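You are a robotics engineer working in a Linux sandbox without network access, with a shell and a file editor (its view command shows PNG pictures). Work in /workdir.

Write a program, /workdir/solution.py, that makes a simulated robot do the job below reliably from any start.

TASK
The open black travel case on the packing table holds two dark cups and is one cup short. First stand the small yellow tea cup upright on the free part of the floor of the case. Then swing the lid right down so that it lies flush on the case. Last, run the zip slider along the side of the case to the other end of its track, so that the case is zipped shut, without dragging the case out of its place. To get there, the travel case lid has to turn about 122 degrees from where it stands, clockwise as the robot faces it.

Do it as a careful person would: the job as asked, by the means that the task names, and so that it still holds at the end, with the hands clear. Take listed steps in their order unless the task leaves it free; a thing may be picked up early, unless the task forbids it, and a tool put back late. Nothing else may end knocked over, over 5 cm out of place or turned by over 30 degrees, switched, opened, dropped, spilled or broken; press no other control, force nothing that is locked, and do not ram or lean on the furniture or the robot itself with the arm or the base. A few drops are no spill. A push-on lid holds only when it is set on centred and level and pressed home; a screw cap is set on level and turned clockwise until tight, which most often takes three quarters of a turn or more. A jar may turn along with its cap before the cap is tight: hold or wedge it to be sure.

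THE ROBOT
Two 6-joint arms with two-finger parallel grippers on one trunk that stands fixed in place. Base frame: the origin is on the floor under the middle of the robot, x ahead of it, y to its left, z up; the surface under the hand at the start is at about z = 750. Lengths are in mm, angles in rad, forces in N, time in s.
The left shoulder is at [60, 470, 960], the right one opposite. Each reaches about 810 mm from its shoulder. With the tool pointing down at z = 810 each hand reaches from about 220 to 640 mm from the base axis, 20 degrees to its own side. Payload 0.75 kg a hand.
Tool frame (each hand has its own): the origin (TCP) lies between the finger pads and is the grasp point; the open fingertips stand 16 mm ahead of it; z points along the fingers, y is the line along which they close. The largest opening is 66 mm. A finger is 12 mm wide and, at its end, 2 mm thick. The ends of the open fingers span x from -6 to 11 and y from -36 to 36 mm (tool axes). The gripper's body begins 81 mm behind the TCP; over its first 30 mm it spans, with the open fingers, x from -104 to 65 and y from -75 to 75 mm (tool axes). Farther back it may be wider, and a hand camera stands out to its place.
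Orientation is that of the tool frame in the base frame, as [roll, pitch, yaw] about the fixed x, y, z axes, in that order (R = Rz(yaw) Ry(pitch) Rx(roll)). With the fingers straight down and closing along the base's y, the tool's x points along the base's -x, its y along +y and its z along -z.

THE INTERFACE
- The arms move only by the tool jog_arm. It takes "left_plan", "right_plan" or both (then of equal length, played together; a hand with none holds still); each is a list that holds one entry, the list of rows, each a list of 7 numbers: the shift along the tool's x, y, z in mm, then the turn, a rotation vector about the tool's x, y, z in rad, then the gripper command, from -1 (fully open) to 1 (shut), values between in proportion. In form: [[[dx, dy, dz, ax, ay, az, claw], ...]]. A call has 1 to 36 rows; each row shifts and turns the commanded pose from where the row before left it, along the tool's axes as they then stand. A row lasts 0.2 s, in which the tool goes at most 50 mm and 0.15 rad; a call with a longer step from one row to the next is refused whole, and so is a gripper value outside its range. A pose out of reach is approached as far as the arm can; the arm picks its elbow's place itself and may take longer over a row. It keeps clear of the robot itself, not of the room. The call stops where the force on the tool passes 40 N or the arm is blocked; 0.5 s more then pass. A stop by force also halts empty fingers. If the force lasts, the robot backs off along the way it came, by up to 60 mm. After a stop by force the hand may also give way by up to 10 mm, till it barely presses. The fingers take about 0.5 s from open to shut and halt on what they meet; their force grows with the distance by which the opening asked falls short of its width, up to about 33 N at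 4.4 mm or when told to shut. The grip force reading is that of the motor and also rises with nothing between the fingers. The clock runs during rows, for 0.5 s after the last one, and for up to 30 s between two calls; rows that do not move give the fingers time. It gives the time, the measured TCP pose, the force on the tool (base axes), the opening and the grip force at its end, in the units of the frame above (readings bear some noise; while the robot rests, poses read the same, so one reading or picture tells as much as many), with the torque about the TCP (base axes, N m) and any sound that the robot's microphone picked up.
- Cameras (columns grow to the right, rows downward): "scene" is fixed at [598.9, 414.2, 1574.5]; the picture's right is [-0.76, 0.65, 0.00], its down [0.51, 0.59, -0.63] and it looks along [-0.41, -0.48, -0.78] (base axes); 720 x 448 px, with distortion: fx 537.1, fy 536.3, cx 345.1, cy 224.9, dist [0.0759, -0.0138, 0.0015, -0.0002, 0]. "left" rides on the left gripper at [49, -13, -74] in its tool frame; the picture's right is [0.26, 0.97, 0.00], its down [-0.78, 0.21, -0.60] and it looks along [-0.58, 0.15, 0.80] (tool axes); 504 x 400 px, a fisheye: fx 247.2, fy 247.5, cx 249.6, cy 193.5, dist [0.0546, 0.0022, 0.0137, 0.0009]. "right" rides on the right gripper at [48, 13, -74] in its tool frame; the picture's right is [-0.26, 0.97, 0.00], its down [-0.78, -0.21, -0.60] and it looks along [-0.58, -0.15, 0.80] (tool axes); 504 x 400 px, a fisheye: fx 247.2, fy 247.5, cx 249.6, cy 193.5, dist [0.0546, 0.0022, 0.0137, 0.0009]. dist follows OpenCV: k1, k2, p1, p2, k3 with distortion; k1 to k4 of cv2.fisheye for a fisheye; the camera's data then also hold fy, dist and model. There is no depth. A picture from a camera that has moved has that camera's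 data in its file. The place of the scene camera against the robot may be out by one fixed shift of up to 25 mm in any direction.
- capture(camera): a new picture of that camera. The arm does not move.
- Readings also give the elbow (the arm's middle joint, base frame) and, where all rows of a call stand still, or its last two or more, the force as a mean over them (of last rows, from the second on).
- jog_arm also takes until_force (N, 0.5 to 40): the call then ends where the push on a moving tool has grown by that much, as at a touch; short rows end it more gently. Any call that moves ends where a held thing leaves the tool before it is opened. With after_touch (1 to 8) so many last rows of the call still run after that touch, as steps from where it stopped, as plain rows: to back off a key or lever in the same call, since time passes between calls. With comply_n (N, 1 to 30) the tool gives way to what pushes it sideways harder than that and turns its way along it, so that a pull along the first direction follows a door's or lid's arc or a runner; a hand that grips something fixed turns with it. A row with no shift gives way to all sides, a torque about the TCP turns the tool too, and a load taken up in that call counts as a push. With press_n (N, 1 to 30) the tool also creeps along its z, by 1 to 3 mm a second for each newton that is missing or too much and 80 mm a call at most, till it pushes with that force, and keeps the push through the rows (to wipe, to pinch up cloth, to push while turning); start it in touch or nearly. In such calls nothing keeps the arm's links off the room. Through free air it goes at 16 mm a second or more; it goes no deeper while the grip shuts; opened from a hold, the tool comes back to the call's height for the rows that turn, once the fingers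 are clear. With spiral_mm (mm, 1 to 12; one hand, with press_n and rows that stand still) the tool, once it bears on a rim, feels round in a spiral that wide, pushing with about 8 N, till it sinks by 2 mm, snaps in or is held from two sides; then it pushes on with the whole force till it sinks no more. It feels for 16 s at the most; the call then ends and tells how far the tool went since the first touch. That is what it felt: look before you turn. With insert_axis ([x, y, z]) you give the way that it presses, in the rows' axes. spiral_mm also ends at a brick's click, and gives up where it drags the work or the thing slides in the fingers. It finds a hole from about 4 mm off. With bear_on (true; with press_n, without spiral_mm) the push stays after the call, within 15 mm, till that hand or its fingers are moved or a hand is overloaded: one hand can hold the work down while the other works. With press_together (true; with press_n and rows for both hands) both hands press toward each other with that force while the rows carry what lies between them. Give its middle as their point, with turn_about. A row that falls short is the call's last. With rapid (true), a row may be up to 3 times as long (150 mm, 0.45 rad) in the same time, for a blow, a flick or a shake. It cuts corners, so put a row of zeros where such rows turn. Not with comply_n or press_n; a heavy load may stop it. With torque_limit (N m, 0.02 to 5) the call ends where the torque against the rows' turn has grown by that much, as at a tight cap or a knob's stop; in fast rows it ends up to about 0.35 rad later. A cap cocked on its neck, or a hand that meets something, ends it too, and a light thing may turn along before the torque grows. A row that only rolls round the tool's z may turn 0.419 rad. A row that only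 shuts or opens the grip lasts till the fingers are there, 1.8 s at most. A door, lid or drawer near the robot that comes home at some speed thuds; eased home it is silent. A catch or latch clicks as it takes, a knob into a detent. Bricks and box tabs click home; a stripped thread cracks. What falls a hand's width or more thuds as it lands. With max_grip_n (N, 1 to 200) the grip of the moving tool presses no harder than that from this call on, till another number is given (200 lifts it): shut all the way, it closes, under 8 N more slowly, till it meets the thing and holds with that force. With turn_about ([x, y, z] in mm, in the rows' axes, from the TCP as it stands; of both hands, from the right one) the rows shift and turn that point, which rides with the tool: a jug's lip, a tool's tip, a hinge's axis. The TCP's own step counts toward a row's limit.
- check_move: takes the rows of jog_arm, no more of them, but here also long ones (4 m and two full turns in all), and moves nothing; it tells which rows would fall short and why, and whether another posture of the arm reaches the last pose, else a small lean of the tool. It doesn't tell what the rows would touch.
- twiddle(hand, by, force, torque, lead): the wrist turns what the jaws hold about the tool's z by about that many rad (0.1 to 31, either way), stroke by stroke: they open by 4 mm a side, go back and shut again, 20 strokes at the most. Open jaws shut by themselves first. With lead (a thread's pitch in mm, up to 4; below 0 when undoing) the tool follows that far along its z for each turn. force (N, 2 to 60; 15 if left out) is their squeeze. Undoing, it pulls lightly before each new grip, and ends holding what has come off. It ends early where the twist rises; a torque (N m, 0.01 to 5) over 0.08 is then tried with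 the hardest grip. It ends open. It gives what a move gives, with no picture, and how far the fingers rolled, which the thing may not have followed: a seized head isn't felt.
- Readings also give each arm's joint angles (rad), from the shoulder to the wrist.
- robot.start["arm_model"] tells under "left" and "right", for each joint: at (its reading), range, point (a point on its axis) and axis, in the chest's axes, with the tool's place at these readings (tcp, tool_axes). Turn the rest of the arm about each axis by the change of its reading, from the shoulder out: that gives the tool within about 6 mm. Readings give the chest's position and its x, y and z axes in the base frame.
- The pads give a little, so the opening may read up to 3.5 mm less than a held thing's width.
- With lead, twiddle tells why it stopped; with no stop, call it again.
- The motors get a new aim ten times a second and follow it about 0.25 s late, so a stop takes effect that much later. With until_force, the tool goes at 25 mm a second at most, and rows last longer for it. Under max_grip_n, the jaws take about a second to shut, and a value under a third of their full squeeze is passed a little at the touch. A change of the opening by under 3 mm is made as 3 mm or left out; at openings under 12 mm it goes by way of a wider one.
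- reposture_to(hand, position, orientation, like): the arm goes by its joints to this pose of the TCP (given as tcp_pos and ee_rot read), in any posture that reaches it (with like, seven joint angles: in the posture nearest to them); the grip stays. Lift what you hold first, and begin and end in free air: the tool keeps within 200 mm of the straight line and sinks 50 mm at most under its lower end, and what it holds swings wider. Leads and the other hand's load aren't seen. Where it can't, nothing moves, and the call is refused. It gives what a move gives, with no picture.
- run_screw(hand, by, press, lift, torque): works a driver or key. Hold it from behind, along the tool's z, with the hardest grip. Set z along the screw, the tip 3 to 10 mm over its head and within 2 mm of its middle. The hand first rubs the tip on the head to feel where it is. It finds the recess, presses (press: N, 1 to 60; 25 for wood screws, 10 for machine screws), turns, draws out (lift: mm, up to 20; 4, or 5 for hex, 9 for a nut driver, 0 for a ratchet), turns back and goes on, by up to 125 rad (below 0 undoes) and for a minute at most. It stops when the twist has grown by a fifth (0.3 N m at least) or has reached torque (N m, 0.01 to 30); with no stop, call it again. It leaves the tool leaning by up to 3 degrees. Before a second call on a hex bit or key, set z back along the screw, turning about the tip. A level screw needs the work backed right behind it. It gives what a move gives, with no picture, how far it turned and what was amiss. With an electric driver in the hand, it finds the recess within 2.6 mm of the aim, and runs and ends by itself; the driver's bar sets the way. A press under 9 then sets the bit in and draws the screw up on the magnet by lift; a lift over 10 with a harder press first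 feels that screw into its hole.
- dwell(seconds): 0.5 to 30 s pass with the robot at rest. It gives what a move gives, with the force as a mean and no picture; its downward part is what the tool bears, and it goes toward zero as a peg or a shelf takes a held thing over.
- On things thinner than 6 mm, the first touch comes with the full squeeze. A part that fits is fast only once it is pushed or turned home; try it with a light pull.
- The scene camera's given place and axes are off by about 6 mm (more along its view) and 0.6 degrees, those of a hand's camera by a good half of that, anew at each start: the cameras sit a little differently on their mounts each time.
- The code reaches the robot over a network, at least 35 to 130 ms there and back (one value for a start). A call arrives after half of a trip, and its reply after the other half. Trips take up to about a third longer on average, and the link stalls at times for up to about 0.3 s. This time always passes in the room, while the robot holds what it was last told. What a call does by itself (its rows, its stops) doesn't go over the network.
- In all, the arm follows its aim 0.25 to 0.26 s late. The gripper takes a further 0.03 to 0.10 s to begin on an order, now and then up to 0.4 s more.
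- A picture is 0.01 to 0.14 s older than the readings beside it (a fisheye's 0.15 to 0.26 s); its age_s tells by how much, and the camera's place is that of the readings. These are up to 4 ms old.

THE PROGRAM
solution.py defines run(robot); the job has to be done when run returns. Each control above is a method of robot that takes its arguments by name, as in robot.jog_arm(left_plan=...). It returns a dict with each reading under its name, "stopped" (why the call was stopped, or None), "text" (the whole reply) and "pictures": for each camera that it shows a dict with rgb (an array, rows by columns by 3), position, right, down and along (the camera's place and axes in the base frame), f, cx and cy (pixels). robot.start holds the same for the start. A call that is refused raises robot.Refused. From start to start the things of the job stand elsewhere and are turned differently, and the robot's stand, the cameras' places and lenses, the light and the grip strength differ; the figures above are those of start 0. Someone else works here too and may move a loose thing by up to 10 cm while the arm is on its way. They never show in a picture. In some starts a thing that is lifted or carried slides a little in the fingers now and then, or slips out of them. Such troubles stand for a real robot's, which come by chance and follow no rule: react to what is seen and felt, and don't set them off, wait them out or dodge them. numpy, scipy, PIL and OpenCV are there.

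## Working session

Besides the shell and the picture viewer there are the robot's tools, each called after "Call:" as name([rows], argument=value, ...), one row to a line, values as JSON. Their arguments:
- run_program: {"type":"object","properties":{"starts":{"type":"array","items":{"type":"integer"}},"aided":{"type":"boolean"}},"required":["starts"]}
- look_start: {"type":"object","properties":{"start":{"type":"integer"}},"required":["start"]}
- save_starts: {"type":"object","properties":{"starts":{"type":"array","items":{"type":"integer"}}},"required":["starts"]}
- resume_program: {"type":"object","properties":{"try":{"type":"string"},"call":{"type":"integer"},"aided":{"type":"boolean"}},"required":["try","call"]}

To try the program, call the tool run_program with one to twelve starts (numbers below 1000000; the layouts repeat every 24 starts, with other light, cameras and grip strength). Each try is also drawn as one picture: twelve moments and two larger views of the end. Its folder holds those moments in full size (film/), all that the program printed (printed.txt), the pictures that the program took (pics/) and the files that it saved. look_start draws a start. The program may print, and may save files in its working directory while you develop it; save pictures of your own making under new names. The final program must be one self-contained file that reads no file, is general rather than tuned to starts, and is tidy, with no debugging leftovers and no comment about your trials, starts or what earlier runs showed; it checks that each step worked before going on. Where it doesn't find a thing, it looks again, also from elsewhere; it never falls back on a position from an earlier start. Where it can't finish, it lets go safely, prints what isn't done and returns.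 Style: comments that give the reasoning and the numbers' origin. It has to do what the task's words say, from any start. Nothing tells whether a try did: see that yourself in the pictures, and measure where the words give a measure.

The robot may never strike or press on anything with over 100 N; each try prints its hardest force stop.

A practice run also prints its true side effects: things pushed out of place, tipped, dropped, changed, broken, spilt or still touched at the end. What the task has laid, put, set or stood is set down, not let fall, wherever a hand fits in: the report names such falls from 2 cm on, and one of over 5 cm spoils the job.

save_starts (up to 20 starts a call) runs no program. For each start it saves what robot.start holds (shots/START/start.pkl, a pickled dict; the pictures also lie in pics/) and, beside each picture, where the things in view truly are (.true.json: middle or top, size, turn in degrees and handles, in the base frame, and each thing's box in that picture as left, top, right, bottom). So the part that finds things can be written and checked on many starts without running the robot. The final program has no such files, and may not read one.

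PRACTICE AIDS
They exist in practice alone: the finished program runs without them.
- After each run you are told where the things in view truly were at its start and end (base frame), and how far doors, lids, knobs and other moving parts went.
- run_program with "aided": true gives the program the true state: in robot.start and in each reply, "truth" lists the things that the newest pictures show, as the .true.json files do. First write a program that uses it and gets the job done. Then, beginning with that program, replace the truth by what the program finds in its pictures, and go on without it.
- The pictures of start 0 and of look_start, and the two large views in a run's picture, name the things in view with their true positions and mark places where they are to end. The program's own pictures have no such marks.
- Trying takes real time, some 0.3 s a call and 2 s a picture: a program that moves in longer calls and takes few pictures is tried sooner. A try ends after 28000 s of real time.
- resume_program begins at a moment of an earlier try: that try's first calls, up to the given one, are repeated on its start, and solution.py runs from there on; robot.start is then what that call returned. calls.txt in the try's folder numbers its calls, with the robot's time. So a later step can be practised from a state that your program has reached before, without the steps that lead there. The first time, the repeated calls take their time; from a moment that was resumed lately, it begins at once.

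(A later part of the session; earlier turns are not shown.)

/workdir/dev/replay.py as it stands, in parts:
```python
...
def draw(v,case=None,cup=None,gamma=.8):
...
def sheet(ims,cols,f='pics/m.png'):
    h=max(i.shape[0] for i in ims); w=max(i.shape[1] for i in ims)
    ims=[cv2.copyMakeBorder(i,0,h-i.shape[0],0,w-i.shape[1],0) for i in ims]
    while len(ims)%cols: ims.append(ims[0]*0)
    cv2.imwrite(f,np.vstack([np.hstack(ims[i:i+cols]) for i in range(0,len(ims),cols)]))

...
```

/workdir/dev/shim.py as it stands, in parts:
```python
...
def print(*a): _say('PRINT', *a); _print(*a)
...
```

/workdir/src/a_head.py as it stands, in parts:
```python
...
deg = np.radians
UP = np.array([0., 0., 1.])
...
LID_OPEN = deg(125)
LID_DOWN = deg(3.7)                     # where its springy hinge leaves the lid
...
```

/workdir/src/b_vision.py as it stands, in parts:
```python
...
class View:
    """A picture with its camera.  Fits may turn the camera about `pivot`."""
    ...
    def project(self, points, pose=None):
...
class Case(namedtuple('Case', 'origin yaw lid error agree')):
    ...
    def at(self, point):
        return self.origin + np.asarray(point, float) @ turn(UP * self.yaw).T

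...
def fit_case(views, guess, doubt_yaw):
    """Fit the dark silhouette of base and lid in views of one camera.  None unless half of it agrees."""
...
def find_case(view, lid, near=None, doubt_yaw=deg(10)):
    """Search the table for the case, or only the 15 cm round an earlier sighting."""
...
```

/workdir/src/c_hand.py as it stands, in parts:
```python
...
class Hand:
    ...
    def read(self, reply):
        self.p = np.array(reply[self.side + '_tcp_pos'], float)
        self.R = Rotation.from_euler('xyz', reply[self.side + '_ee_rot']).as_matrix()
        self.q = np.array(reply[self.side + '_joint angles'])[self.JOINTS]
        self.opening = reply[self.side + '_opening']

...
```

Call:
run_program(starts=[21,22,23,5,7,9,10], aided=true)

```text
start 21: the program ran to its end; ended at 131 s after 109 calls; force stops 0; side effects: none; picture: runs/026_start21/film.png
truly, at the start (base frame, mm): tea cup middle [357.0, -230.0, 767.0], turned 5.0 degrees; travel case top [350.0, 50.0, 755.0], turned 1.0 degrees; travel case lid middle [349.0, 245.0, 868.0], turned to 125.0 degrees (shut 0.0, open 125.0); zip slider middle [251.0, 5.0, 798.0], slid to 95.0 (shut 0.0, open 95.0); tea cup middle [318.0, 90.0, 771.0], turned 1.0 degrees; tea cup middle [382.0, 85.0, 771.0], turned 1.0 degrees; travel case middle [350.0, 50.0, 773.0], turned 0.0 degrees; dial middle [480.0, 300.0, 798.0], turned to 0.0 degrees (shut 0.0, open 355.0); tea timer middle [480.0, 300.0, 767.0], turned -90.0 degrees; pressed tea button middle [480.0, -175.0, 761.0], turned -90.0 degrees; tea dish middle [480.0, -190.0, 759.0], turned -90.0 degrees; pressed tea button middle [480.0, -205.0, 761.0], turned -90.0 degrees; tea scale tare button middle [464.0, 415.0, 769.0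], slid to -0.0 (shut 0.0, open 2.0); clay teapot lid middle [632.0, 112.0, 807.0], turned -90.0 degrees
truly, at the end (base frame, mm): tea cup middle [350.0, 10.0, 772.0], turned 23.0 degrees; travel case lid middle [348.0, 49.0, 836.0], turned to 3.9 degrees (shut 0.0, open 125.0); zip slider middle [251.0, 100.0, 798.0], slid to -0.0 (shut 0.0, open 95.0); tasting bowl middle [490.0, -340.0, 773.0], turned -90.0 degrees; small gift box lid middle [510.0, -520.0, 837.0], turned -88.0 degrees; dial middle [480.0, 300.0, 798.0], turned to 0.0 degrees (shut 0.0, open 355.0); pressed tea button middle [480.0, -205.0, 761.0], turned -90.0 degrees; tea scale tare button middle [464.0, 415.0, 769.0], slid to -0.0 (shut 0.0, open 2.0); tea dish middle [480.0, -190.0, 759.0], turned -90.0 degrees; pressed tea button middle [480.0, -175.0, 761.0], turned -90.0 degrees; tea timer middle [480.0, 300.0, 767.0], turned -90.0 degrees; small gift box middle [510.0, -520.0, 798.0], turned -88.0 degrees; tea scale middle [550.0, 470.0, 759.0], turned -90.0 degrees; teaspoon middle [495.0, 590.0, 757.0], turned 0.0 degrees
truly, parts that move: travel case lid turns from 0 (shut) to 125 (open) degrees: 125 at the start, 2.6 to 125 on the way, 3.9 at the end; zip slider slides from 0 (shut) to 95 (open) mm: 95 at the start, -0 to 95 on the way, -0 at the end; dial turns from 0 (shut) to 355 (open) degrees: 0 at the start, 0 to 0 on the way, 0 at the end; tea scale tare button slides from 0 (shut) to 2 (open) mm: -0 at the start, -0 to -0 on the way, -0 at the end
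Done: standing the cup in the case
Done: closing the lid
Done: running the zip

start 22: the program ran to its end; ended at 126 s after 109 calls; force stops 0; side effects: none; picture: runs/026_start22/film.png
truly, at the start (base frame, mm): tea cup middle [325.0, -177.0, 767.0], turned 158.0 degrees; travel case top [350.0, 50.0, 755.0], turned 1.0 degrees; travel case lid middle [349.0, 245.0, 868.0], turned to 125.0 degrees (shut 0.0, open 125.0); zip slider middle [251.0, 5.0, 798.0], slid to 95.0 (shut 0.0, open 95.0); tea cup middle [318.0, 90.0, 771.0], turned 1.0 degrees; tea cup middle [382.0, 85.0, 771.0], turned 1.0 degrees; travel case middle [350.0, 50.0, 773.0], turned 0.0 degrees; dial middle [480.0, 300.0, 798.0], turned to 0.0 degrees (shut 0.0, open 355.0); tea timer middle [480.0, 300.0, 767.0], turned -90.0 degrees; pressed tea button middle [480.0, -175.0, 761.0], turned -90.0 degrees; tea dish middle [480.0, -190.0, 759.0], turned -90.0 degrees; pressed tea button middle [480.0, -205.0, 761.0], turned -90.0 degrees; tea scale tare button middle [464.0, 415.0, 769.0], slid to -0.0 (shut 0.0, open 2.0); clay teapot lid middle [631.0, 113.0, 807.0], turned -90.0 degrees; cork stopper middle [660.0, 184.0, 816.0], turned -90.0 degrees
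truly, at the end (base frame, mm): travel case lid middle [348.0, 50.0, 836.0], turned to 3.9 degrees (shut 0.0, open 125.0); zip slider middle [252.0, 102.0, 798.0], slid to -0.0 (shut 0.0, open 95.0); tasting bowl middle [490.0, -340.0, 773.0], turned -90.0 degrees; small gift box lid middle [510.0, -520.0, 837.0], turned -88.0 degrees; pressed tea button middle [480.0, -205.0, 761.0], turned -90.0 degrees; dial middle [480.0, 300.0, 798.0], turned to 0.0 degrees (shut 0.0, open 355.0); tea scale tare button middle [464.0, 415.0, 769.0], slid to -0.0 (shut 0.0, open 2.0); tea dish middle [480.0, -190.0, 759.0], turned -90.0 degrees; pressed tea button middle [480.0, -175.0, 761.0], turned -90.0 degrees; tea timer middle [480.0, 300.0, 767.0], turned -90.0 degrees; small gift box middle [510.0, -520.0, 798.0], turned -88.0 degrees; tea scale middle [550.0, 470.0, 759.0], turned -90.0 degrees; teaspoon middle [495.0, 590.0, 757.0], turned 0.0 degrees; tea cup middle [650.0, -400.0, 767.0], turned -90.0 degrees
truly, parts that move: travel case lid turns from 0 (shut) to 125 (open) degrees: 125 at the start, 2.6 to 125 on the way, 3.9 at the end; zip slider slides from 0 (shut) to 95 (open) mm: 95 at the start, -0 to 95 on the way, -0 at the end; dial turns from 0 (shut) to 355 (open) degrees: 0 at the start, 0 to 0 on the way, 0 at the end; tea scale tare button slides from 0 (shut) to 2 (open) mm: -0 at the start, -0 to -0 on the way, -0 at the end
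Done: standing the cup in the case
Done: closing the lid
Done: running the zip

start 23: the program ran to its end; ended at 139 s after 122 calls; force stops 0; side effects: none; picture: runs/026_start23/film.png
truly, at the start (base frame, mm): tea cup middle [310.0, -71.0, 767.0], turned -77.0 degrees; travel case top [350.0, 100.0, 755.0], turned 1.0 degrees; travel case lid middle [349.0, 295.0, 868.0], turned to 125.0 degrees (shut 0.0, open 125.0); zip slider middle [251.0, 55.0, 798.0], slid to 95.0 (shut 0.0, open 95.0); dial middle [480.0, 350.0, 798.0], turned to 0.0 degrees (shut 0.0, open 355.0); tea scale tare button middle [464.0, 465.0, 769.0], slid to -0.0 (shut 0.0, open 2.0); tea timer middle [480.0, 350.0, 767.0], turned -90.0 degrees; small gift box lid middle [510.0, -470.0, 837.0], turned -88.0 degrees; tea scale middle [550.0, 520.0, 759.0], turned -90.0 degrees; teaspoon middle [495.0, 640.0, 757.0], turned 0.0 degrees; cork stopper middle [660.0, 234.0, 816.0], turned -90.0 degrees; small gift box middle [510.0, -470.0, 798.0], turned -88.0 degrees; tea cup middle [382.0, 135.0, 771.0], turned 1.0 degrees
truly, at the end (base frame, mm): travel case lid middle [349.0, 99.0, 836.0], turned to 3.8 degrees (shut 0.0, open 125.0); zip slider middle [253.0, 151.0, 798.0], slid to -0.0 (shut 0.0, open 95.0); small gift box lid middle [510.0, -470.0, 837.0], turned -88.0 degrees; tasting bowl middle [490.0, -290.0, 773.0], turned -90.0 degrees; dial middle [480.0, 350.0, 798.0], turned to 0.0 degrees (shut 0.0, open 355.0); tea scale tare button middle [464.0, 465.0, 769.0], slid to -0.0 (shut 0.0, open 2.0); small gift box middle [510.0, -470.0, 798.0], turned -88.0 degrees; tea timer middle [480.0, 350.0, 767.0], turned -90.0 degrees; pressed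 tea button middle [480.0, -155.0, 761.0], turned -90.0 degrees; tea dish middle [480.0, -140.0, 759.0], turned -90.0 degrees; pressed tea button middle [480.0, -125.0, 761.0], turned -90.0 degrees; tea scale middle [550.0, 520.0, 759.0], turned -90.0 degrees; tea cup middle [650.0, -350.0, 767.0], turned -90.0 degrees; travel case middle [350.0, 98.0, 773.0], turned -2.0 degrees
truly, parts that move: travel case lid turns from 0 (shut) to 125 (open) degrees: 125 at the start, 2.6 to 125 on the way, 3.8 at the end; zip slider slides from 0 (shut) to 95 (open) mm: 95 at the start, -0 to 95 on the way, -0 at the end; dial turns from 0 (shut) to 355 (open) degrees: 0 at the start, 0 to 0 on the way, 0 at the end; tea scale tare button slides from 0 (shut) to 2 (open) mm: -0 at the start, -0 to -0 on the way, -0 at the end
Done: standing the cup in the case
Done: closing the lid
Done: running the zip

start 5: the program ran to its end; ended at 130 s after 106 calls; force stops 0; side effects: none; picture: runs/026_start5/film.png
truly, at the start (base frame, mm): tea cup middle [393.0, -232.0, 767.0], turned 26.0 degrees; travel case top [400.0, 50.0, 755.0], turned 1.0 degrees; travel case lid middle [399.0, 245.0, 868.0], turned to 125.0 degrees (shut 0.0, open 125.0); zip slider middle [301.0, 5.0, 798.0], slid to 95.0 (shut 0.0, open 95.0); travel case middle [400.0, 50.0, 773.0], turned 0.0 degrees; tea cup middle [368.0, 90.0, 771.0], turned 1.0 degrees; tea cup middle [432.0, 85.0, 771.0], turned 1.0 degrees; dial middle [530.0, 300.0, 798.0], turned to 0.0 degrees (shut 0.0, open 355.0); pressed tea button middle [530.0, -175.0, 761.0], turned -90.0 degrees; tea dish middle [530.0, -190.0, 759.0], turned -90.0 degrees; pressed tea button middle [530.0, -205.0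, 761.0], turned -90.0 degrees; tea timer middle [530.0, 300.0, 767.0], turned -90.0 degrees
truly, at the end (base frame, mm): travel case lid middle [401.0, 46.0, 835.0], turned to 3.8 degrees (shut 0.0, open 125.0); zip slider middle [305.0, 99.0, 798.0], slid to -0.0 (shut 0.0, open 95.0); tasting bowl middle [540.0, -340.0, 773.0], turned -90.0 degrees; small gift box lid middle [560.0, -520.0, 837.0], turned -88.0 degrees; dial middle [530.0, 300.0, 798.0], turned to 0.0 degrees (shut 0.0, open 355.0); tea scale tare button middle [514.0, 415.0, 769.0], slid to -0.0 (shut 0.0, open 2.0); pressed tea button middle [530.0, -205.0, 761.0], turned -90.0 degrees; tea dish middle [530.0, -190.0, 759.0], turned -90.0 degrees; pressed tea button middle [530.0, -175.0, 761.0], turned -90.0 degrees; tea timer middle [530.0, 300.0, 767.0], turned -90.0 degrees; small gift box middle [560.0, -520.0, 798.0], turned -88.0 degrees
truly, parts that move: travel case lid turns from 0 (shut) to 125 (open) degrees: 125 at the start, 2.6 to 125 on the way, 3.8 at the end; zip slider slides from 0 (shut) to 95 (open) mm: 95 at the start, -0 to 95 on the way, -0 at the end; dial turns from 0 (shut) to 355 (open) degrees: 0 at the start, 0 to 0 on the way, 0 at the end; tea scale tare button slides from 0 (shut) to 2 (open) mm: -0 at the start, -0 to -0 on the way, -0 at the end
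Done: standing the cup in the case
Done: closing the lid
Done: running the zip

start 7: the program ran to its end; ended at 125 s after 106 calls; force stops 0; side effects: none; picture: runs/026_start7/film.png
truly, at the start (base frame, mm): tea cup middle [290.0, -176.0, 767.0], turned -75.0 degrees; travel case top [400.0, 100.0, 755.0], turned 1.0 degrees; travel case lid middle [399.0, 295.0, 868.0], turned to 125.0 degrees (shut 0.0, open 125.0); zip slider middle [301.0, 55.0, 798.0], slid to 95.0 (shut 0.0, open 95.0); tea cup middle [368.0, 140.0, 771.0], turned 1.0 degrees; tea cup middle [432.0, 135.0, 771.0], turned 1.0 degrees; dial middle [530.0, 350.0, 798.0], turned to 0.0 degrees (shut 0.0, open 355.0); travel case middle [400.0, 100.0, 773.0], turned 0.0 degrees; tea timer middle [530.0, 350.0, 767.0], turned -90.0 degrees; small gift box lid middle [560.0, -470.0, 837.0], turned -88.0 degrees
truly, at the end (base frame, mm): travel case lid middle [400.0, 98.0, 836.0], turned to 3.8 degrees (shut 0.0, open 125.0); zip slider middle [303.0, 150.0, 798.0], slid to -0.0 (shut 0.0, open 95.0); small gift box lid middle [560.0, -470.0, 837.0], turned -88.0 degrees; tasting bowl middle [540.0, -290.0, 773.0], turned -90.0 degrees; dial middle [530.0, 350.0, 798.0], turned to 0.0 degrees (shut 0.0, open 355.0); small gift box middle [560.0, -470.0, 798.0], turned -88.0 degrees; tea timer middle [530.0, 350.0, 767.0], turned -90.0 degrees; pressed tea button middle [530.0, -155.0, 761.0], turned -90.0 degrees; tea dish middle [530.0, -140.0, 759.0], turned -90.0 degrees; pressed tea button middle [530.0, -125.0, 761.0], turned -90.0 degrees
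truly, parts that move: travel case lid turns from 0 (shut) to 125 (open) degrees: 125 at the start, 2.6 to 125 on the way, 3.8 at the end; zip slider slides from 0 (shut) to 95 (open) mm: 95 at the start, -0 to 95 on the way, -0 at the end; dial turns from 0 (shut) to 355 (open) degrees: 0 at the start, 0 to 0 on the way, 0 at the end; tea scale tare button slides from 0 (shut) to 2 (open) mm: -0 at the start, -0 to -0 on the way, -0 at the end
Done: standing the cup in the case
Done: closing the lid
Done: running the zip

start 9: the program ran to its end; ended at 127 s after 107 calls; force stops 0; side effects: none; picture: runs/026_start9/film.png
truly, at the start (base frame, mm): tea cup middle [405.0, -251.0, 767.0], turned -109.0 degrees; travel case top [400.0, 50.0, 755.0], turned 1.0 degrees; travel case lid middle [399.0, 245.0, 868.0], turned to 125.0 degrees (shut 0.0, open 125.0); zip slider middle [301.0, 5.0, 798.0], slid to 95.0 (shut 0.0, open 95.0); tea cup middle [368.0, 90.0, 771.0], turned 1.0 degrees; travel case middle [400.0, 50.0, 773.0], turned 0.0 degrees; tea cup middle [432.0, 85.0, 771.0], turned 1.0 degrees; pressed tea button middle [530.0, -175.0, 761.0], turned -90.0 degrees; tea dish middle [530.0, -190.0, 759.0], turned -90.0 degrees; pressed tea button middle [530.0, -205.0, 761.0], turned -90.0 degrees; dial middle [530.0, 300.0, 798.0], turned to 0.0 degrees (shut 0.0, open 355.0)
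truly, at the end (base frame, mm): travel case lid middle [399.0, 51.0, 835.0], turned to 3.7 degrees (shut 0.0, open 125.0); zip slider middle [302.0, 101.0, 798.0], slid to -0.0 (shut 0.0, open 95.0); tasting bowl middle [540.0, -340.0, 773.0], turned -90.0 degrees; small gift box lid middle [560.0, -520.0, 837.0], turned -88.0 degrees; pressed tea button middle [530.0, -205.0, 761.0], turned -90.0 degrees; dial middle [530.0, 300.0, 798.0], turned to 0.0 degrees (shut 0.0, open 355.0); tea scale tare button middle [514.0, 415.0, 769.0], slid to -0.0 (shut 0.0, open 2.0); tea dish middle [530.0, -190.0, 759.0], turned -90.0 degrees; pressed tea button middle [530.0, -175.0, 761.0], turned -90.0 degrees; tea timer middle [530.0, 300.0, 767.0], turned -90.0 degrees; small gift box middle [560.0, -520.0, 798.0], turned -88.0 degrees
truly, parts that move: travel case lid turns from 0 (shut) to 125 (open) degrees: 125 at the start, 2.7 to 125 on the way, 3.7 at the end; zip slider slides from 0 (shut) to 95 (open) mm: 95 at the start, -0 to 95 on the way, -0 at the end; dial turns from 0 (shut) to 355 (open) degrees: 0 at the start, 0 to 0 on the way, 0 at the end; tea scale tare button slides from 0 (shut) to 2 (open) mm: -0 at the start, -0 to -0 on the way, -0 at the end
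Done: standing the cup in the case
Done: closing the lid
Done: running the zip

start 10: the program ran to its end; ended at 140 s after 124 calls; force stops 0; side effects: none; picture: runs/026_start10/film.png
truly, at the start (base frame, mm): tea cup middle [357.0, -178.0, 767.0], turned 157.0 degrees; travel case top [350.0, 50.0, 755.0], turned 1.0 degrees; travel case lid middle [349.0, 245.0, 868.0], turned to 125.0 degrees (shut 0.0, open 125.0); zip slider middle [251.0, 5.0, 798.0], slid to 95.0 (shut 0.0, open 95.0); travel case middle [350.0, 50.0, 773.0], turned 0.0 degrees; tea cup middle [318.0, 90.0, 771.0], turned 1.0 degrees; tea cup middle [382.0, 85.0, 771.0], turned 1.0 degrees; pressed tea button middle [480.0, -175.0, 761.0], turned -90.0 degrees; tea dish middle [480.0, -190.0, 759.0], turned -90.0 degrees; pressed tea button middle [480.0, -205.0, 761.0], turned -90.0 degrees; dial middle [480.0, 300.0, 798.0], turned to 0.0 degrees (shut 0.0, open 355.0)
truly, at the end (base frame, mm): travel case lid middle [349.0, 47.0, 835.0], turned to 3.8 degrees (shut 0.0, open 125.0); zip slider middle [254.0, 100.0, 798.0], slid to -0.0 (shut 0.0, open 95.0); tasting bowl middle [490.0, -340.0, 773.0], turned -90.0 degrees; small gift box lid middle [510.0, -520.0, 837.0], turned -88.0 degrees; pressed tea button middle [480.0, -205.0, 761.0], turned -90.0 degrees; dial middle [480.0, 300.0, 798.0], turned to 0.0 degrees (shut 0.0, open 355.0); tea scale tare button middle [464.0, 415.0, 769.0], slid to -0.0 (shut 0.0, open 2.0); tea dish middle [480.0, -190.0, 759.0], turned -90.0 degrees; pressed tea button middle [480.0, -175.0, 761.0], turned -90.0 degrees; tea timer middle [480.0, 300.0, 767.0], turned -90.0 degrees; small gift box middle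 [510.0, -520.0, 798.0], turned -88.0 degrees; tea scale middle [550.0, 470.0, 759.0], turned -90.0 degrees; teaspoon middle [495.0, 590.0, 757.0], turned 0.0 degrees
truly, parts that move: travel case lid turns from 0 (shut) to 125 (open) degrees: 125 at the start, 2.6 to 125 on the way, 3.8 at the end; zip slider slides from 0 (shut) to 95 (open) mm: 95 at the start, -0 to 95 on the way, -0 at the end; dial turns from 0 (shut) to 355 (open) degrees: 0 at the start, 0 to 0 on the way, 0 at the end; tea scale tare button slides from 0 (shut) to 2 (open) mm: -0 at the start, -0 to -0 on the way, -0 at the end
Setback in standing the cup in the case: the cup is not where it was seen
Done: standing the cup in the case
Done: closing the lid
Done: running the zip
```

```bash
cd /workdir && python3 dev/sum.py runs/026*; grep -n -B25 -A25 'Setback' runs/026_start10/log.txt | cut -c1-220
```

```text
026_start10 {'cup': [0, 0], 'lid': [0, 0]} end [0, -4] max 4 cup [-4, -37] moved [355.0, -109.0, 767.0]
     places 0 of 6 spread [] tilt 1
     PRINT Setback in standing the cup in the case: the cup is not where it was seen
026_start21 {'cup': [0, -1], 'lid': [-1, 1]} end [-1, -2] max 2 cup [1, -38] moved [650.0, -400.0, 767.0]
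     places 2 of 6 spread 0.5 tilt 1
026_start22 {'cup': [0, 0], 'lid': [0, 0]} end [-1, -1] max 2 cup [301, -449] moved [650.0, -400.0, 767.0]
     places 4 of 6 spread 1.0 tilt 1
026_start23 {'cup': [0, 0], 'lid': [0, 0]} end [0, -2] max 2 cup [-8, -37] moved [334.0, -138.0, 767.0]
     places 1 of 6 spread 0.0 tilt 1
026_start5 {'cup': [0, 0], 'lid': [1, -4]} end [1, -5] max 5 cup [-5, -38]  
     places 6 of 6 spread 1.3 tilt 0
026_start7 {'cup': [0, 0], 'lid': [0, 0]} end [0, -3] max 3 cup [-3, -35]  
     places 6 of 6 spread 1.2 tilt 0
026_start9 {'cup': [0, 0], 'lid': [0, 0]} end [0, 0] max 1 cup [-4, -38]  
     places 0 of 6 spread [] tilt 0
7-8 move<calibrate l t 7.8 [ 300.1  399.8 1090.2] miss [-0.1  0.2 -0.2] lead [-2.7  1.4  4.8] F [12.1, -4.7, 8.6] op 65.9 0.2 
8-10 move<calibrate r t 10.4 [ 289.9 -330.3 1029.4] miss [0.1 0.3 0.6] lead [ 0.6  0.1 11. ] F [1.7, 2.4, -8.8] op 65.9 0.0 
9-  capture 12 right
10-      TRUTH ('cup', [357.0, -178.0, 767.0], 0) ('lid', 125.0) ('der', 95.0)
11-13 move<calibrate r t 12.8 [ 289.3 -331.  1030.4] miss [ 0.7  1.  -0.4] lead [2.4 1.9 3.3] F [-10.1, -6.3, -7.4] op 65.9 0.1 
12-  capture 15 right
13-     fit_mount [ 51.4  14.1 -77.3] change [ 3.3  1.7 -3.1] [ 0.3  0.  -0.2]
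14-16 move<calibrate r t 15.3 [ 289.  -330.9 1029.7] miss [1.  0.9 0.3] lead [-0.6  0.3  6.1] F [10.6, 4.9, 4.8] op 65.9 0.1 
15-  capture 17 scene
16-     find_cup [ 342.  -173.7  751.3] tilt 0.2
17-  capture 18 scene
18-     find_case [356.5  49.  753.3] yaw,lid [  0.3 123.8] err [-0.3 -1.1  0. ] n 187
19-19 move<inspect_case r t 17.9 [322.  -45.9 944.5] miss [ 0.6  1.6 -1.2] lead [0.1 4.9 5.8] F [-9.2, -14.4, -3.3] op 65.9 0.0 
20-  capture 21 right
21-      TRUTH ('cup', [357.0, -178.0, 767.0], 0) ('lid', 125.0) ('der', 95.0) ('case', [350.0, 50.0, 773.0], 0.0, 0)
22-     find_case [348.6  44.1 746.9] yaw,lid [ -0.  126.2] err [2.  1.  1.1] n 138
23-     find_cup None
24-22 move<take_cup r t 20.8 [ 322.5 -194.2  885.8] miss [-0.4 -0.4  1. ] lead [ 1.6  0.5 13.2] F [10.8, 11.4, -3.2] op 65.9 0.0 
25-  capture 24 right
26-     find_cup [ 357.7 -185.4  747.5] tilt 2.4
27-  check every row is in reach
28-26 move<take_cup r t 24.0 [ 342.4 -200.8  823.1] miss [ 0.2  1.  -0.8] lead [0.9 0.3 0.3] F [1.1, 0.0, 5.9] op 65.9 0.0 
29-  capture 28 right
30-      TRUTH ('cup', [355.0, -109.0, 767.0], 0) ('lid', 125.0) ('der', 95.0) ('case', [350.0, 50.0, 773.0], 0.0, 0)
31-     find_cup None
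32:PRINT Setback in standing the cup in the case: the cup is not where it was seen
33-29 grip<let_go r t 25.9 [ 342.8 -201.5  822.4] miss  lead [0.5 1.  1. ] F [1.6, 2.9, 6.5] op 65.9 0.0 
34-31 move<rise r t 28.5 [ 342.1 -202.   890.7] miss [0.5 0.3 1.5] lead [ 5.4  3.7 18.3] F [-1.0, 0.1, -9.7] op 65.9 0.1 
35-32 move<rise r t 29.9 [ 341.4 -202.4 1028.1] miss [1.2 0.7 1.9] lead [ 1.6 -0.3 19.3] F [0.8, 1.1, -7.4] op 65.9 0.0 
36-34 grip<let_go r t 31.8 [ 291.6 -328.5 1023.8] miss  lead [-1.6 -1.5  6.2] F [9.5, 8.0, 1.6] op 65.9 0.0 
37-  capture 36 scene
38-      TRUTH ('cup', [355.0, -109.0, 767.0], 0) ('lid', 125.0) ('der', 95.0) ('cup', [650.0, -400.0, 767.0], 0)
39-     find_cup [ 339.6 -104.4  751.1] tilt 0.0
40-37 move<inspect_case r t 35.5 [314.3 -51.9 938.1] miss [ 0.8  2.4 -1.2] lead [0.5 5.8 5.5] F [-7.8, -14.1, -2.9] op 65.9 0.1 
41-  capture 39 right
42-      TRUTH ('cup', [355.0, -109.0, 767.0], 0) ('lid', 125.0) ('der', 95.0) ('case', [350.0, 50.0, 773.0], 0.0, 0)
43-     find_case [349.6  44.1 747.1] yaw,lid [ -0.  126.3] err [2.  0.7 1. ] n 131
44-     find_cup None
45-40 move<take_cup r t 37.9 [ 321.8 -126.3  886.8] miss [ 0.3 -1.1 -0. ] lead [ 2.6  0.2 15.7] F [9.1, 13.9, -3.4] op 65.9 0.1 
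46-  capture 42 right
47-     find_cup [ 356.8 -116.9  746.5] tilt 2.4
48-  check every row is in reach
49-44 move<take_cup r t 41.0 [ 342.  -133.2  821.9] miss [ 1.4  0.3 -0.6] lead [ 2.4 -0.2  1. ] F [-0.2, 1.2, 5.7] op 65.9 0.0 
50-  capture 46 right
51-     find_cup [ 356.6 -114.3  746.1] tilt 1.2
52-47 move<take_cup r t 43.5 [ 342.2 -131.9  784.3] miss [-0.3  0.1 -1.4] lead [-0.3  0.6  0.3] F [2.9, 1.1, 4.7] op 65.9 0.0 
53-  capture 49 right
54-     find_cup [ 357.4 -112.4  745.8] tilt 1.2
55-50 move<take_cup r t 45.7 [ 346.3 -125.3  783.2] miss [ 0.2 -0.1 -0.6] lead [2.5 4.7 4.6] F [-9.3, -11.8, 3.8] op 65.9 0.0 
56-51 move<take_cup r t 47.1 [ 357.7 -111.1  783.5] miss [ 0.4 -0.5 -0.9] lead [2.8 4.1 4.7] F [-9.4, -12.8, 3.5] op 65.9 0.0 
57-52 grip<take_cup r t 48.5 [ 357.4 -110.8  783.1] miss  lead [3.1 3.8 5.1] F [-9.1, -11.1, 3.5] op 55.6 24.5 
```

View /workdir/runs/026_start10/film.png

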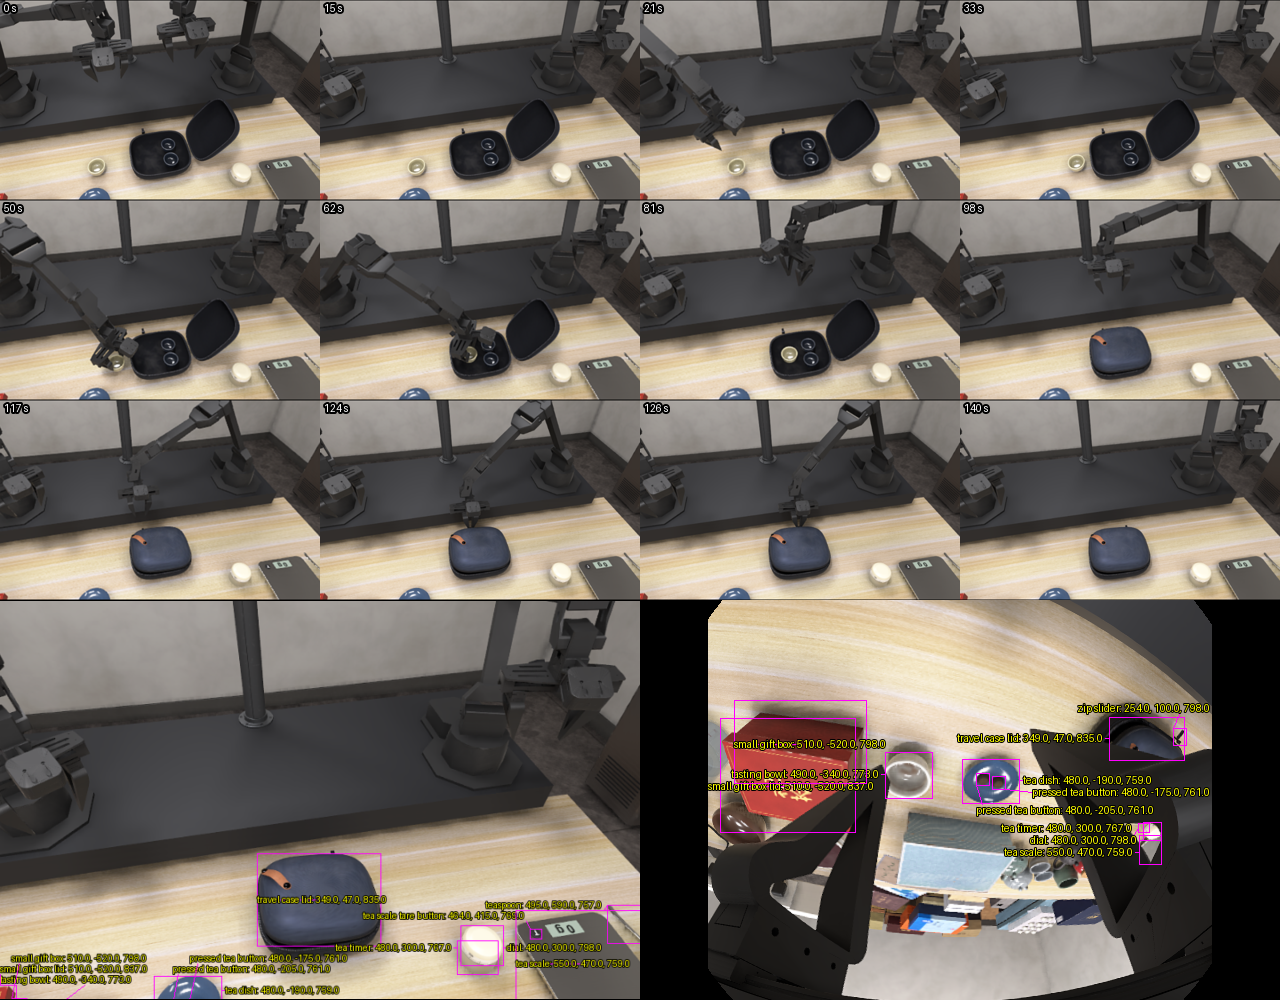

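```bash
cd /workdir && cat dev/replay.py; grep -n -A60 'Done: standing' runs/026_start5/log.txt | cut -c1-200 | head -40
```

```text
"""helpers: rebuild the views of a recorded run"""
import pickle,sys,glob
exec(''.join(open('/workdir/src/'+f).read() for f in ('a_head.py','b_vision.py','c_hand.py','d_job.py')))
np.set_printoptions(precision=1,suppress=True,linewidth=200)
class Rec:
    def __init__(s,run):
        s.L=pickle.load(open(f'/workdir/runs/{run}/calls.pkl','rb')); s.mount={}; st=s.L[0][2]
        for h in ('left','right'):
            p,R=s.tool(0,h); v=View(st['pictures'][h]); m=(R.T@(v.place-p),R.T@v.axes); g=0
            for n,i in enumerate(s.caps(h)[:6]):
                v=View(s.L[i][2]['pictures'][h]); v.shade=g=np.maximum(g,v.shade)
                r=fit_mount(v,m,66.) if n else None
                if r: m=r; break
            s.mount[h]=m
    def caps(s,h): return [i for i,(n,k,r) in enumerate(s.L) if n=='capture' and k['camera']==h]
    def reading(s,i):
        while 'left_tcp_pos' not in s.L[i][2]: i-=1
        return s.L[i][2]
    def tool(s,i,h):
        r=s.reading(i); return np.array(r[h+'_tcp_pos']),Rotation.from_euler('xyz',r[h+'_ee_rot']).as_matrix()
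    def view(s,i):
        h=s.L[i][1]['camera']; v=View(s.L[i][2]['pictures'][h])
        if h!='scene':
            p,R=s.tool(i,h); m=s.mount[h]; v.pivot,v.place,v.axes=p,p+R@m[0],R@m[1]; v.doubt_z,v.doubt_turn=10.,deg(3); hide_fingers(v,m,s.reading(i)[h+'_opening'])
        return v
def draw(v,case=None,cup=None,gamma=.8):
    im=(255*(v.rgb[:,:,::-1]/255)**gamma).astype(np.uint8).copy()
    cv2.drawContours(im,cv2.findContours(v.hidden,cv2.RETR_LIST,cv2.CHAIN_APPROX_NONE)[0],-1,(255,128,0),1)
    def dots(uv,c):
        for u in uv: cv2.circle(im,tuple(np.clip(u,-9,2000).round().astype(int)),0,c,-1)
    if case:
        pose=v.pose(case.error); eye=case.local(pose[0])
        dots(v.project(case.at(silhouette(BASE_SHELL,eye)),pose),(0,0,255))
        dots(v.project(case.at(silhouette(on_lid(LID_SHELL,case.lid),eye)),pose),(0,255,0))
        dots(v.project(case.at([[x,y,47] for x in(-115,-97) for y in (-49,-41,46,54)]),pose),(255,0,255))
    if cup: dots(v.project(cup.foot+UP*LIP_HEIGHT+LIP_RADIUS*CIRCLE),(0,0,255))
    return im
def sheet(ims,cols,f='pics/m.png'):
    h=max(i.shape[0] for i in ims); w=max(i.shape[1] for i in ims)
    ims=[cv2.copyMakeBorder(i,0,h-i.shape[0],0,w-i.shape[1],0) for i in ims]
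    while len(ims)%cols: ims.append(ims[0]*0)
    cv2.imwrite(f,np.vstack([np.hstack(ims[i:i+cols]) for i in range(0,len(ims),cols)]))

def truth(r):
    t=r['truth']; t=t.get('things',t) if isinstance(t,dict) else t; o={}
    for x in t:
        if x['name']=='tea cup' and x['size'][0]==60 and x['centre'][0]<700: o['cup']=np.array(x['centre'])-[0,0,17]
        if x['name']=='travel case' and 'centre' in x: o['case']=np.array(x['centre'])-[0,0,23]; o['yaw']=x['yaw']
        if x['name']=='travel case lid': o['lid']=x['now']
        if x['name']=='zip slider': o['tab']=50-x['now']
    return o
def regain(pic,g):
    p=dict(pic); p['rgb']=np.clip(255*((pic['rgb']/255.)**2.2*g)**(1/2.2),0,255).astype(np.uint8); return p
61:PRINT Done: standing the cup in the case
62-58 move<inspect_case l t 64.7 [286.3  37.  984.8] miss [ 2.1  0.5 -3.1] lead [ 2.1 -1.7  3.7] F [-7.5, 15.4, -4.9] op 65.9 0.1 
63-  capture 60 left
64-     find_case [397.1  57.6 749.4] yaw,lid [  0.2 126. ] err [ 0.3 -2.4 -1. ] n 114
65-61 move<rise l t 68.8 [ 285.    36.2 1049.9] miss [ 1.7 -0.3  0.1] lead [ 1.6  1.9 22.3] F [-1.7, 2.0, -7.5] op 65.9 0.2 
66-62 move<close_lid l t 71.4 [ 398.1  347.  1048. ] miss [-2.1 -0.2  2. ] lead [-3.8  2.3 11.4] F [11.7, -4.7, 1.8] op 0.0 26.2 
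67-63 move<close_lid l t 73.2 [395.3 345.9 915.2] miss [ 0.7  0.9 -2.3] lead [ 0.9  1.6 -1.8] F [2.6, 1.1, 6.7] op 0.0 25.8 
68-64 move<close_lid l t 78.7 [397.2 110.1 998. ] miss [-0.3  0.  -0.3] lead [-0.  -1.7  6.3] F [-13.9, 15.1, -5.9] op 0.0 26.3 
69-66 move<close_lid l t 82.3 [ 396.7  109.5 1039.6] miss [ 0.5 -0.1 -1.2] lead [ 0.2 -1.2  5.4] F [-13.8, 16.2, -8.5] op 65.9 0.1 
70-67 move<inspect_case l t 86.1 [273.4  59.1 986.5] miss [ 1.7 -1.4 -0.1] lead [ 0.9 -1.7  2.7] F [2.3, -2.6, 5.2] op 65.9 0.0 
71-  capture 69 left
72-      TRUTH ('cup', [397.0, 11.0, 772.0], 0) ('lid', 3.8) ('der', 95.0) ('case', [400.0, 50.0, 773.0], 0.0, 0)
73-     find_case [395.8  59.4 747.9] yaw,lid [0.2 4.1] err [ 0.7 -2.1 -1. ] n 97
74-70 move<close_lid l t 90.1 [400.5  25.9 896.5] miss [ 1.8 -1.   0.1] lead [ 4.5 -2.5  8.1] F [-13.6, 16.3, -1.1] op 0.0 25.5 
75-71 move<close_lid l t 92.3 [395.1  33.1 868. ] miss [ -1.8   3.5 -13.4] lead [-0.3  3.4 -8.1] F [6.6, -8.8, 17.0] op 0.0 25.9 
76-73 move<close_lid l t 95.8 [395.7  31.9 938. ] miss [-0.6  1.2  0. ] lead [ 2.2 -0.6 30.2] F [0.8, -0.6, -7.7] op 0.0 25.7 
77-PRINT Done: closing the lid
78-74 move<inspect_case l t 98.4 [272.8  61.3 983. ] miss [ 1.  -1.8  1.9] lead [-0.7  0.1 19.7] F [7.1, -16.2, 0.8] op 65.9 0.0 
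79-  capture 76 left
80-     find_case [394.8  60.6 747.3] yaw,lid [0.2 4. ] err [ 0.9 -1.8 -0.9] n 98
81-     find_tab [-103.   -46.3   47. ]
82-77 move<pinch_tab l t 100.9 [291.   15.8 898. ] miss [ 1.  -1.9 -3.7] lead [ 1.8 -6.7  3.4] F [-5.7, 14.6, 0.3] op 65.9 0.1 
83-  capture 79 left
84-     fit2 [393.8  63.5 746.8] yaw,lid [2.8 4. ] err [ 0.4 -1.5  1.3] n 175
85-     find_tab [-103.   -45.5   47. ]
86-80 move<pinch_tab l t 103.2 [264.2  12.5 864.6] miss [ 2.8 -0.9 -1.7] lead [ 1.9 -1.9  0.8] F [0.8, -2.9, 4.4] op 65.9 0.1 
87-81 grip<pinch_tab l t 104.2 [264.2  13.6 862.2] miss  lead [ 1.9 -3.   3.2] F [1.4, -5.2, 3.8] op 35.9 0.1 
88-83 move<pinch_tab l t 107.2 [279.9  11.7 825.3] miss [ 2.1  0.7 -0.4] lead [ 5.8 -4.   6.4] F [-6.1, 13.6, 3.8] op 35.9 0.0 
89-84 move<pinch_tab l t 108.9 [291.5  12.8 803.9] miss [ 0.5  0.1 -1. ] lead [ 4.4 -4.8  5.8] F [-5.7, 11.8, 5.0] op 35.9 0.0 
90-85 grip<pinch_tab l t 109.9 [291.9  13.  802.9] miss  lead [ 4.  -5.   6.8] F [-4.1, 8.7, 3.8] op 6.8 33.3 
91-  capture 87 scene
92-      TRUTH ('cup', [397.0, 8.0, 772.0], 0) ('lid', 3.9) ('der', 94.4) ('case', [401.0, 46.0, 773.0], -1.0, 0)
93-     place [415.7  43.2 796. ]
94-88 move<pull_tab l t 112.4 [292.4  31.5 802.6] miss [-0.4 -1.6  0.3] lead [ 3.6 -0.9 12. ] F [3.9, -15.4, 0.4] op 7.0 33.1 
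95-  capture 89 scene
96-      TRUTH ('cup', [397.0, 7.0, 773.0], 0) ('lid', 3.8) ('der', 77.2) ('case', [401.0, 45.0, 774.0], -2.0, 0)
97-     place [414.9  42.2 796. ]
98-90 move<pull_tab l t 113.5 [292.7  46.5 802.5] miss [-0.4  2.   0.1] lead [ 3.6  1.4 10.5] F [3.6, -15.0, 0.6] op 7.0 32.7 
99-  capture 91 scene
100-      TRUTH ('cup', [397.0, 7.0, 773.0], 0) ('lid', 3.8) ('der', 62.2) ('case', [402.0, 45.0, 773.0], -2.0, 0)
```

```bash
cd /workdir && cat > dev/t_place.py <<'E'
import sys,pickle,numpy as np
sys.path.insert(0,'/workdir')
src=''.join(open('/workdir/src/'+f).read() for f in ('a_head.py','b_vision.py'))
exec(src)
np.set_printoptions(precision=1,suppress=True)
for run in sys.argv[1:]:
    L=pickle.load(open(run+'/calls.pkl','rb'))
    sc=[(i,o) for i,(n,k,o) in enumerate(L) if n=='capture' and k['camera']=='scene']
    far=find_case(View(sc[1][1]['pictures']['scene']),LID_OPEN)
    print(run,far.origin,np.degrees([far.yaw,far.lid]),np.degrees(far.error),far.agree)
    for i,o in sc[-6:]:
        v=View(o['pictures']['scene'])
        c=fit_case([v],far._replace(lid=LID_DOWN),deg(3))
        print('  ',i,c and (c.origin,np.degrees([c.yaw,c.lid]),np.degrees(c.error),c.agree))
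E
python3 dev/t_place.py runs/026_start9 runs/026_start10 runs/026_start23 runs/026_start21
```

```text
runs/026_start9 [409.7  55.9 745.2] [  0.4 123.4] [ 0.2 -0.5  0. ] 193
   88 (array([371.6,  68.8, 753.7]), array([-3.5, -4.4]), array([1.5, 0.7, 0.2]), np.int64(79))
   90 (array([371.3,  67.9, 752.9]), array([-3.2, -4.3]), array([1.5, 0.7, 0.2]), np.int64(72))
   92 (array([377.2,  72.2, 752.6]), array([-4.9, -4.2]), array([1.9, 0.4, 0.2]), np.int64(80))
   94 (array([370.6,  67.2, 755.8]), array([-2.7, -4. ]), array([1.4, 0.8, 0.1]), np.int64(68))
   96 (array([370.8,  61.3, 754.6]), array([-1.8, -3.1]), array([0.8, 0.7, 0.1]), np.int64(71))
   98 (array([371.2,  59.6, 755. ]), array([-1.6, -2.7]), array([0.7, 0.7, 0.1]), np.int64(75))
runs/026_start10 [356.5  49.  753.3] [  0.3 123.8] [-0.3 -1.1  0. ] 187
   105 (array([325. ,  61. , 763.8]), array([-3.7, -4.3]), array([0.9, 0.1, 0.2]), np.int64(83))
   107 (array([326. ,  58.7, 760.3]), array([-4.8, -3.9]), array([ 0.8, -0.1,  0.2]), np.int64(82))
   109 (array([325.9,  59.2, 761.5]), array([-5.1, -4.1]), array([ 0.9, -0.1,  0.2]), np.int64(87))
   111 (array([325.9,  59.4, 761.2]), array([-4.8, -3.8]), array([ 0.9, -0.1,  0.2]), np.int64(88))
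   113 (array([322.2,  55.1, 761.7]), array([-4.4, -2.7]), array([0.6, 0.1, 0.2]), np.int64(80))
   115 (array([323. ,  54.2, 763.4]), array([-4.4, -2.2]), array([0.5, 0.1, 0.2]), np.int64(86))
runs/026_start23 [346.9  61.1 742.8] [  0.1 122.8] [-1.1 -0.4  0. ] 196
   103 (array([354.5,  69.8, 767. ]), array([ -0.2, -12. ]), array([-0.3, -0.8,  0. ]), np.int64(104))
   105 (array([338.9,  86.7, 757.5]), array([-1.5,  7.6]), array([0.5, 0.1, 0.1]), np.int64(117))
   107 (array([333.8,  89.8, 756.9]), array([-1.9,  8.7]), array([0.6, 0.4, 0.1]), np.int64(124))
   109 (array([331.1,  88.4, 753.7]), array([-2.6,  7.9]), array([0.4, 0.5, 0.1]), np.int64(114))
   111 None
   113 (array([343.3, 111.7, 752.9]), array([-5.7,  1.6]), array([ 1.2, -0.6,  0.3]), np.int64(69))
runs/026_start21 [347.5  25.6 738.4] [ -1.9 125.5] [-0.9  0.2 -0. ] 180
   90 (array([357.6,  39.6, 749.8]), array([0.1, 3.5]), array([ 0.2,  0.1, -0. ]), np.int64(106))
   92 (array([358. ,  38.6, 750.1]), array([-0.1,  3.4]), array([ 0.2,  0.1, -0. ]), np.int64(104))
   94 (array([358.1,  39.1, 751. ]), array([-0.3,  3.3]), array([ 0.2,  0.1, -0. ]), np.int64(104))
   96 (array([357.8,  39.2, 752. ]), array([-0.5,  3.3]), array([ 0.3,  0.1, -0. ]), np.int64(104))
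   98 (array([358. ,  38. , 752.1]), array([-0.9,  3.5]), array([0.2, 0.1, 0. ]), np.int64(106))
   100 (array([357.1,  39.4, 751.5]), array([-1.2,  4.4]), array([0.3, 0.1, 0. ]), np.int64(107))
```

```bash
cd /workdir && cat > dev/t_place2.py <<'E'
exec(open('/workdir/dev/replay.py').read())
ims=[]
for run,i in [('026_start9',88),('026_start10',109),('026_start23',107),('026_start21',94)]:
    L=pickle.load(open('runs/'+run+'/calls.pkl','rb'))
    sc=[(j,o) for j,(n,k,o) in enumerate(L) if n=='capture' and k['camera']=='scene']
    far=find_case(View(sc[1][1]['pictures']['scene']),LID_OPEN)
    v=View(L[i][2]['pictures']['scene'])
    c=fit_case([v],far._replace(lid=LID_DOWN),deg(3))
    u=v.project(far.at(UP*50)).astype(int)
    for cc in (far._replace(lid=LID_DOWN),c):
        im=draw(v,cc); im=cv2.copyMakeBorder(im,100,100,100,100,0)[u[1]-10:u[1]+190,u[0]-10:u[0]+210]
        ims.append(cv2.resize(im,None,fx=1.6,fy=1.6,interpolation=cv2.INTER_CUBIC))
sheet(ims[::2]+ims[1::2],4)
E
python3 dev/t_place2.py
```

```text
(no output)
```

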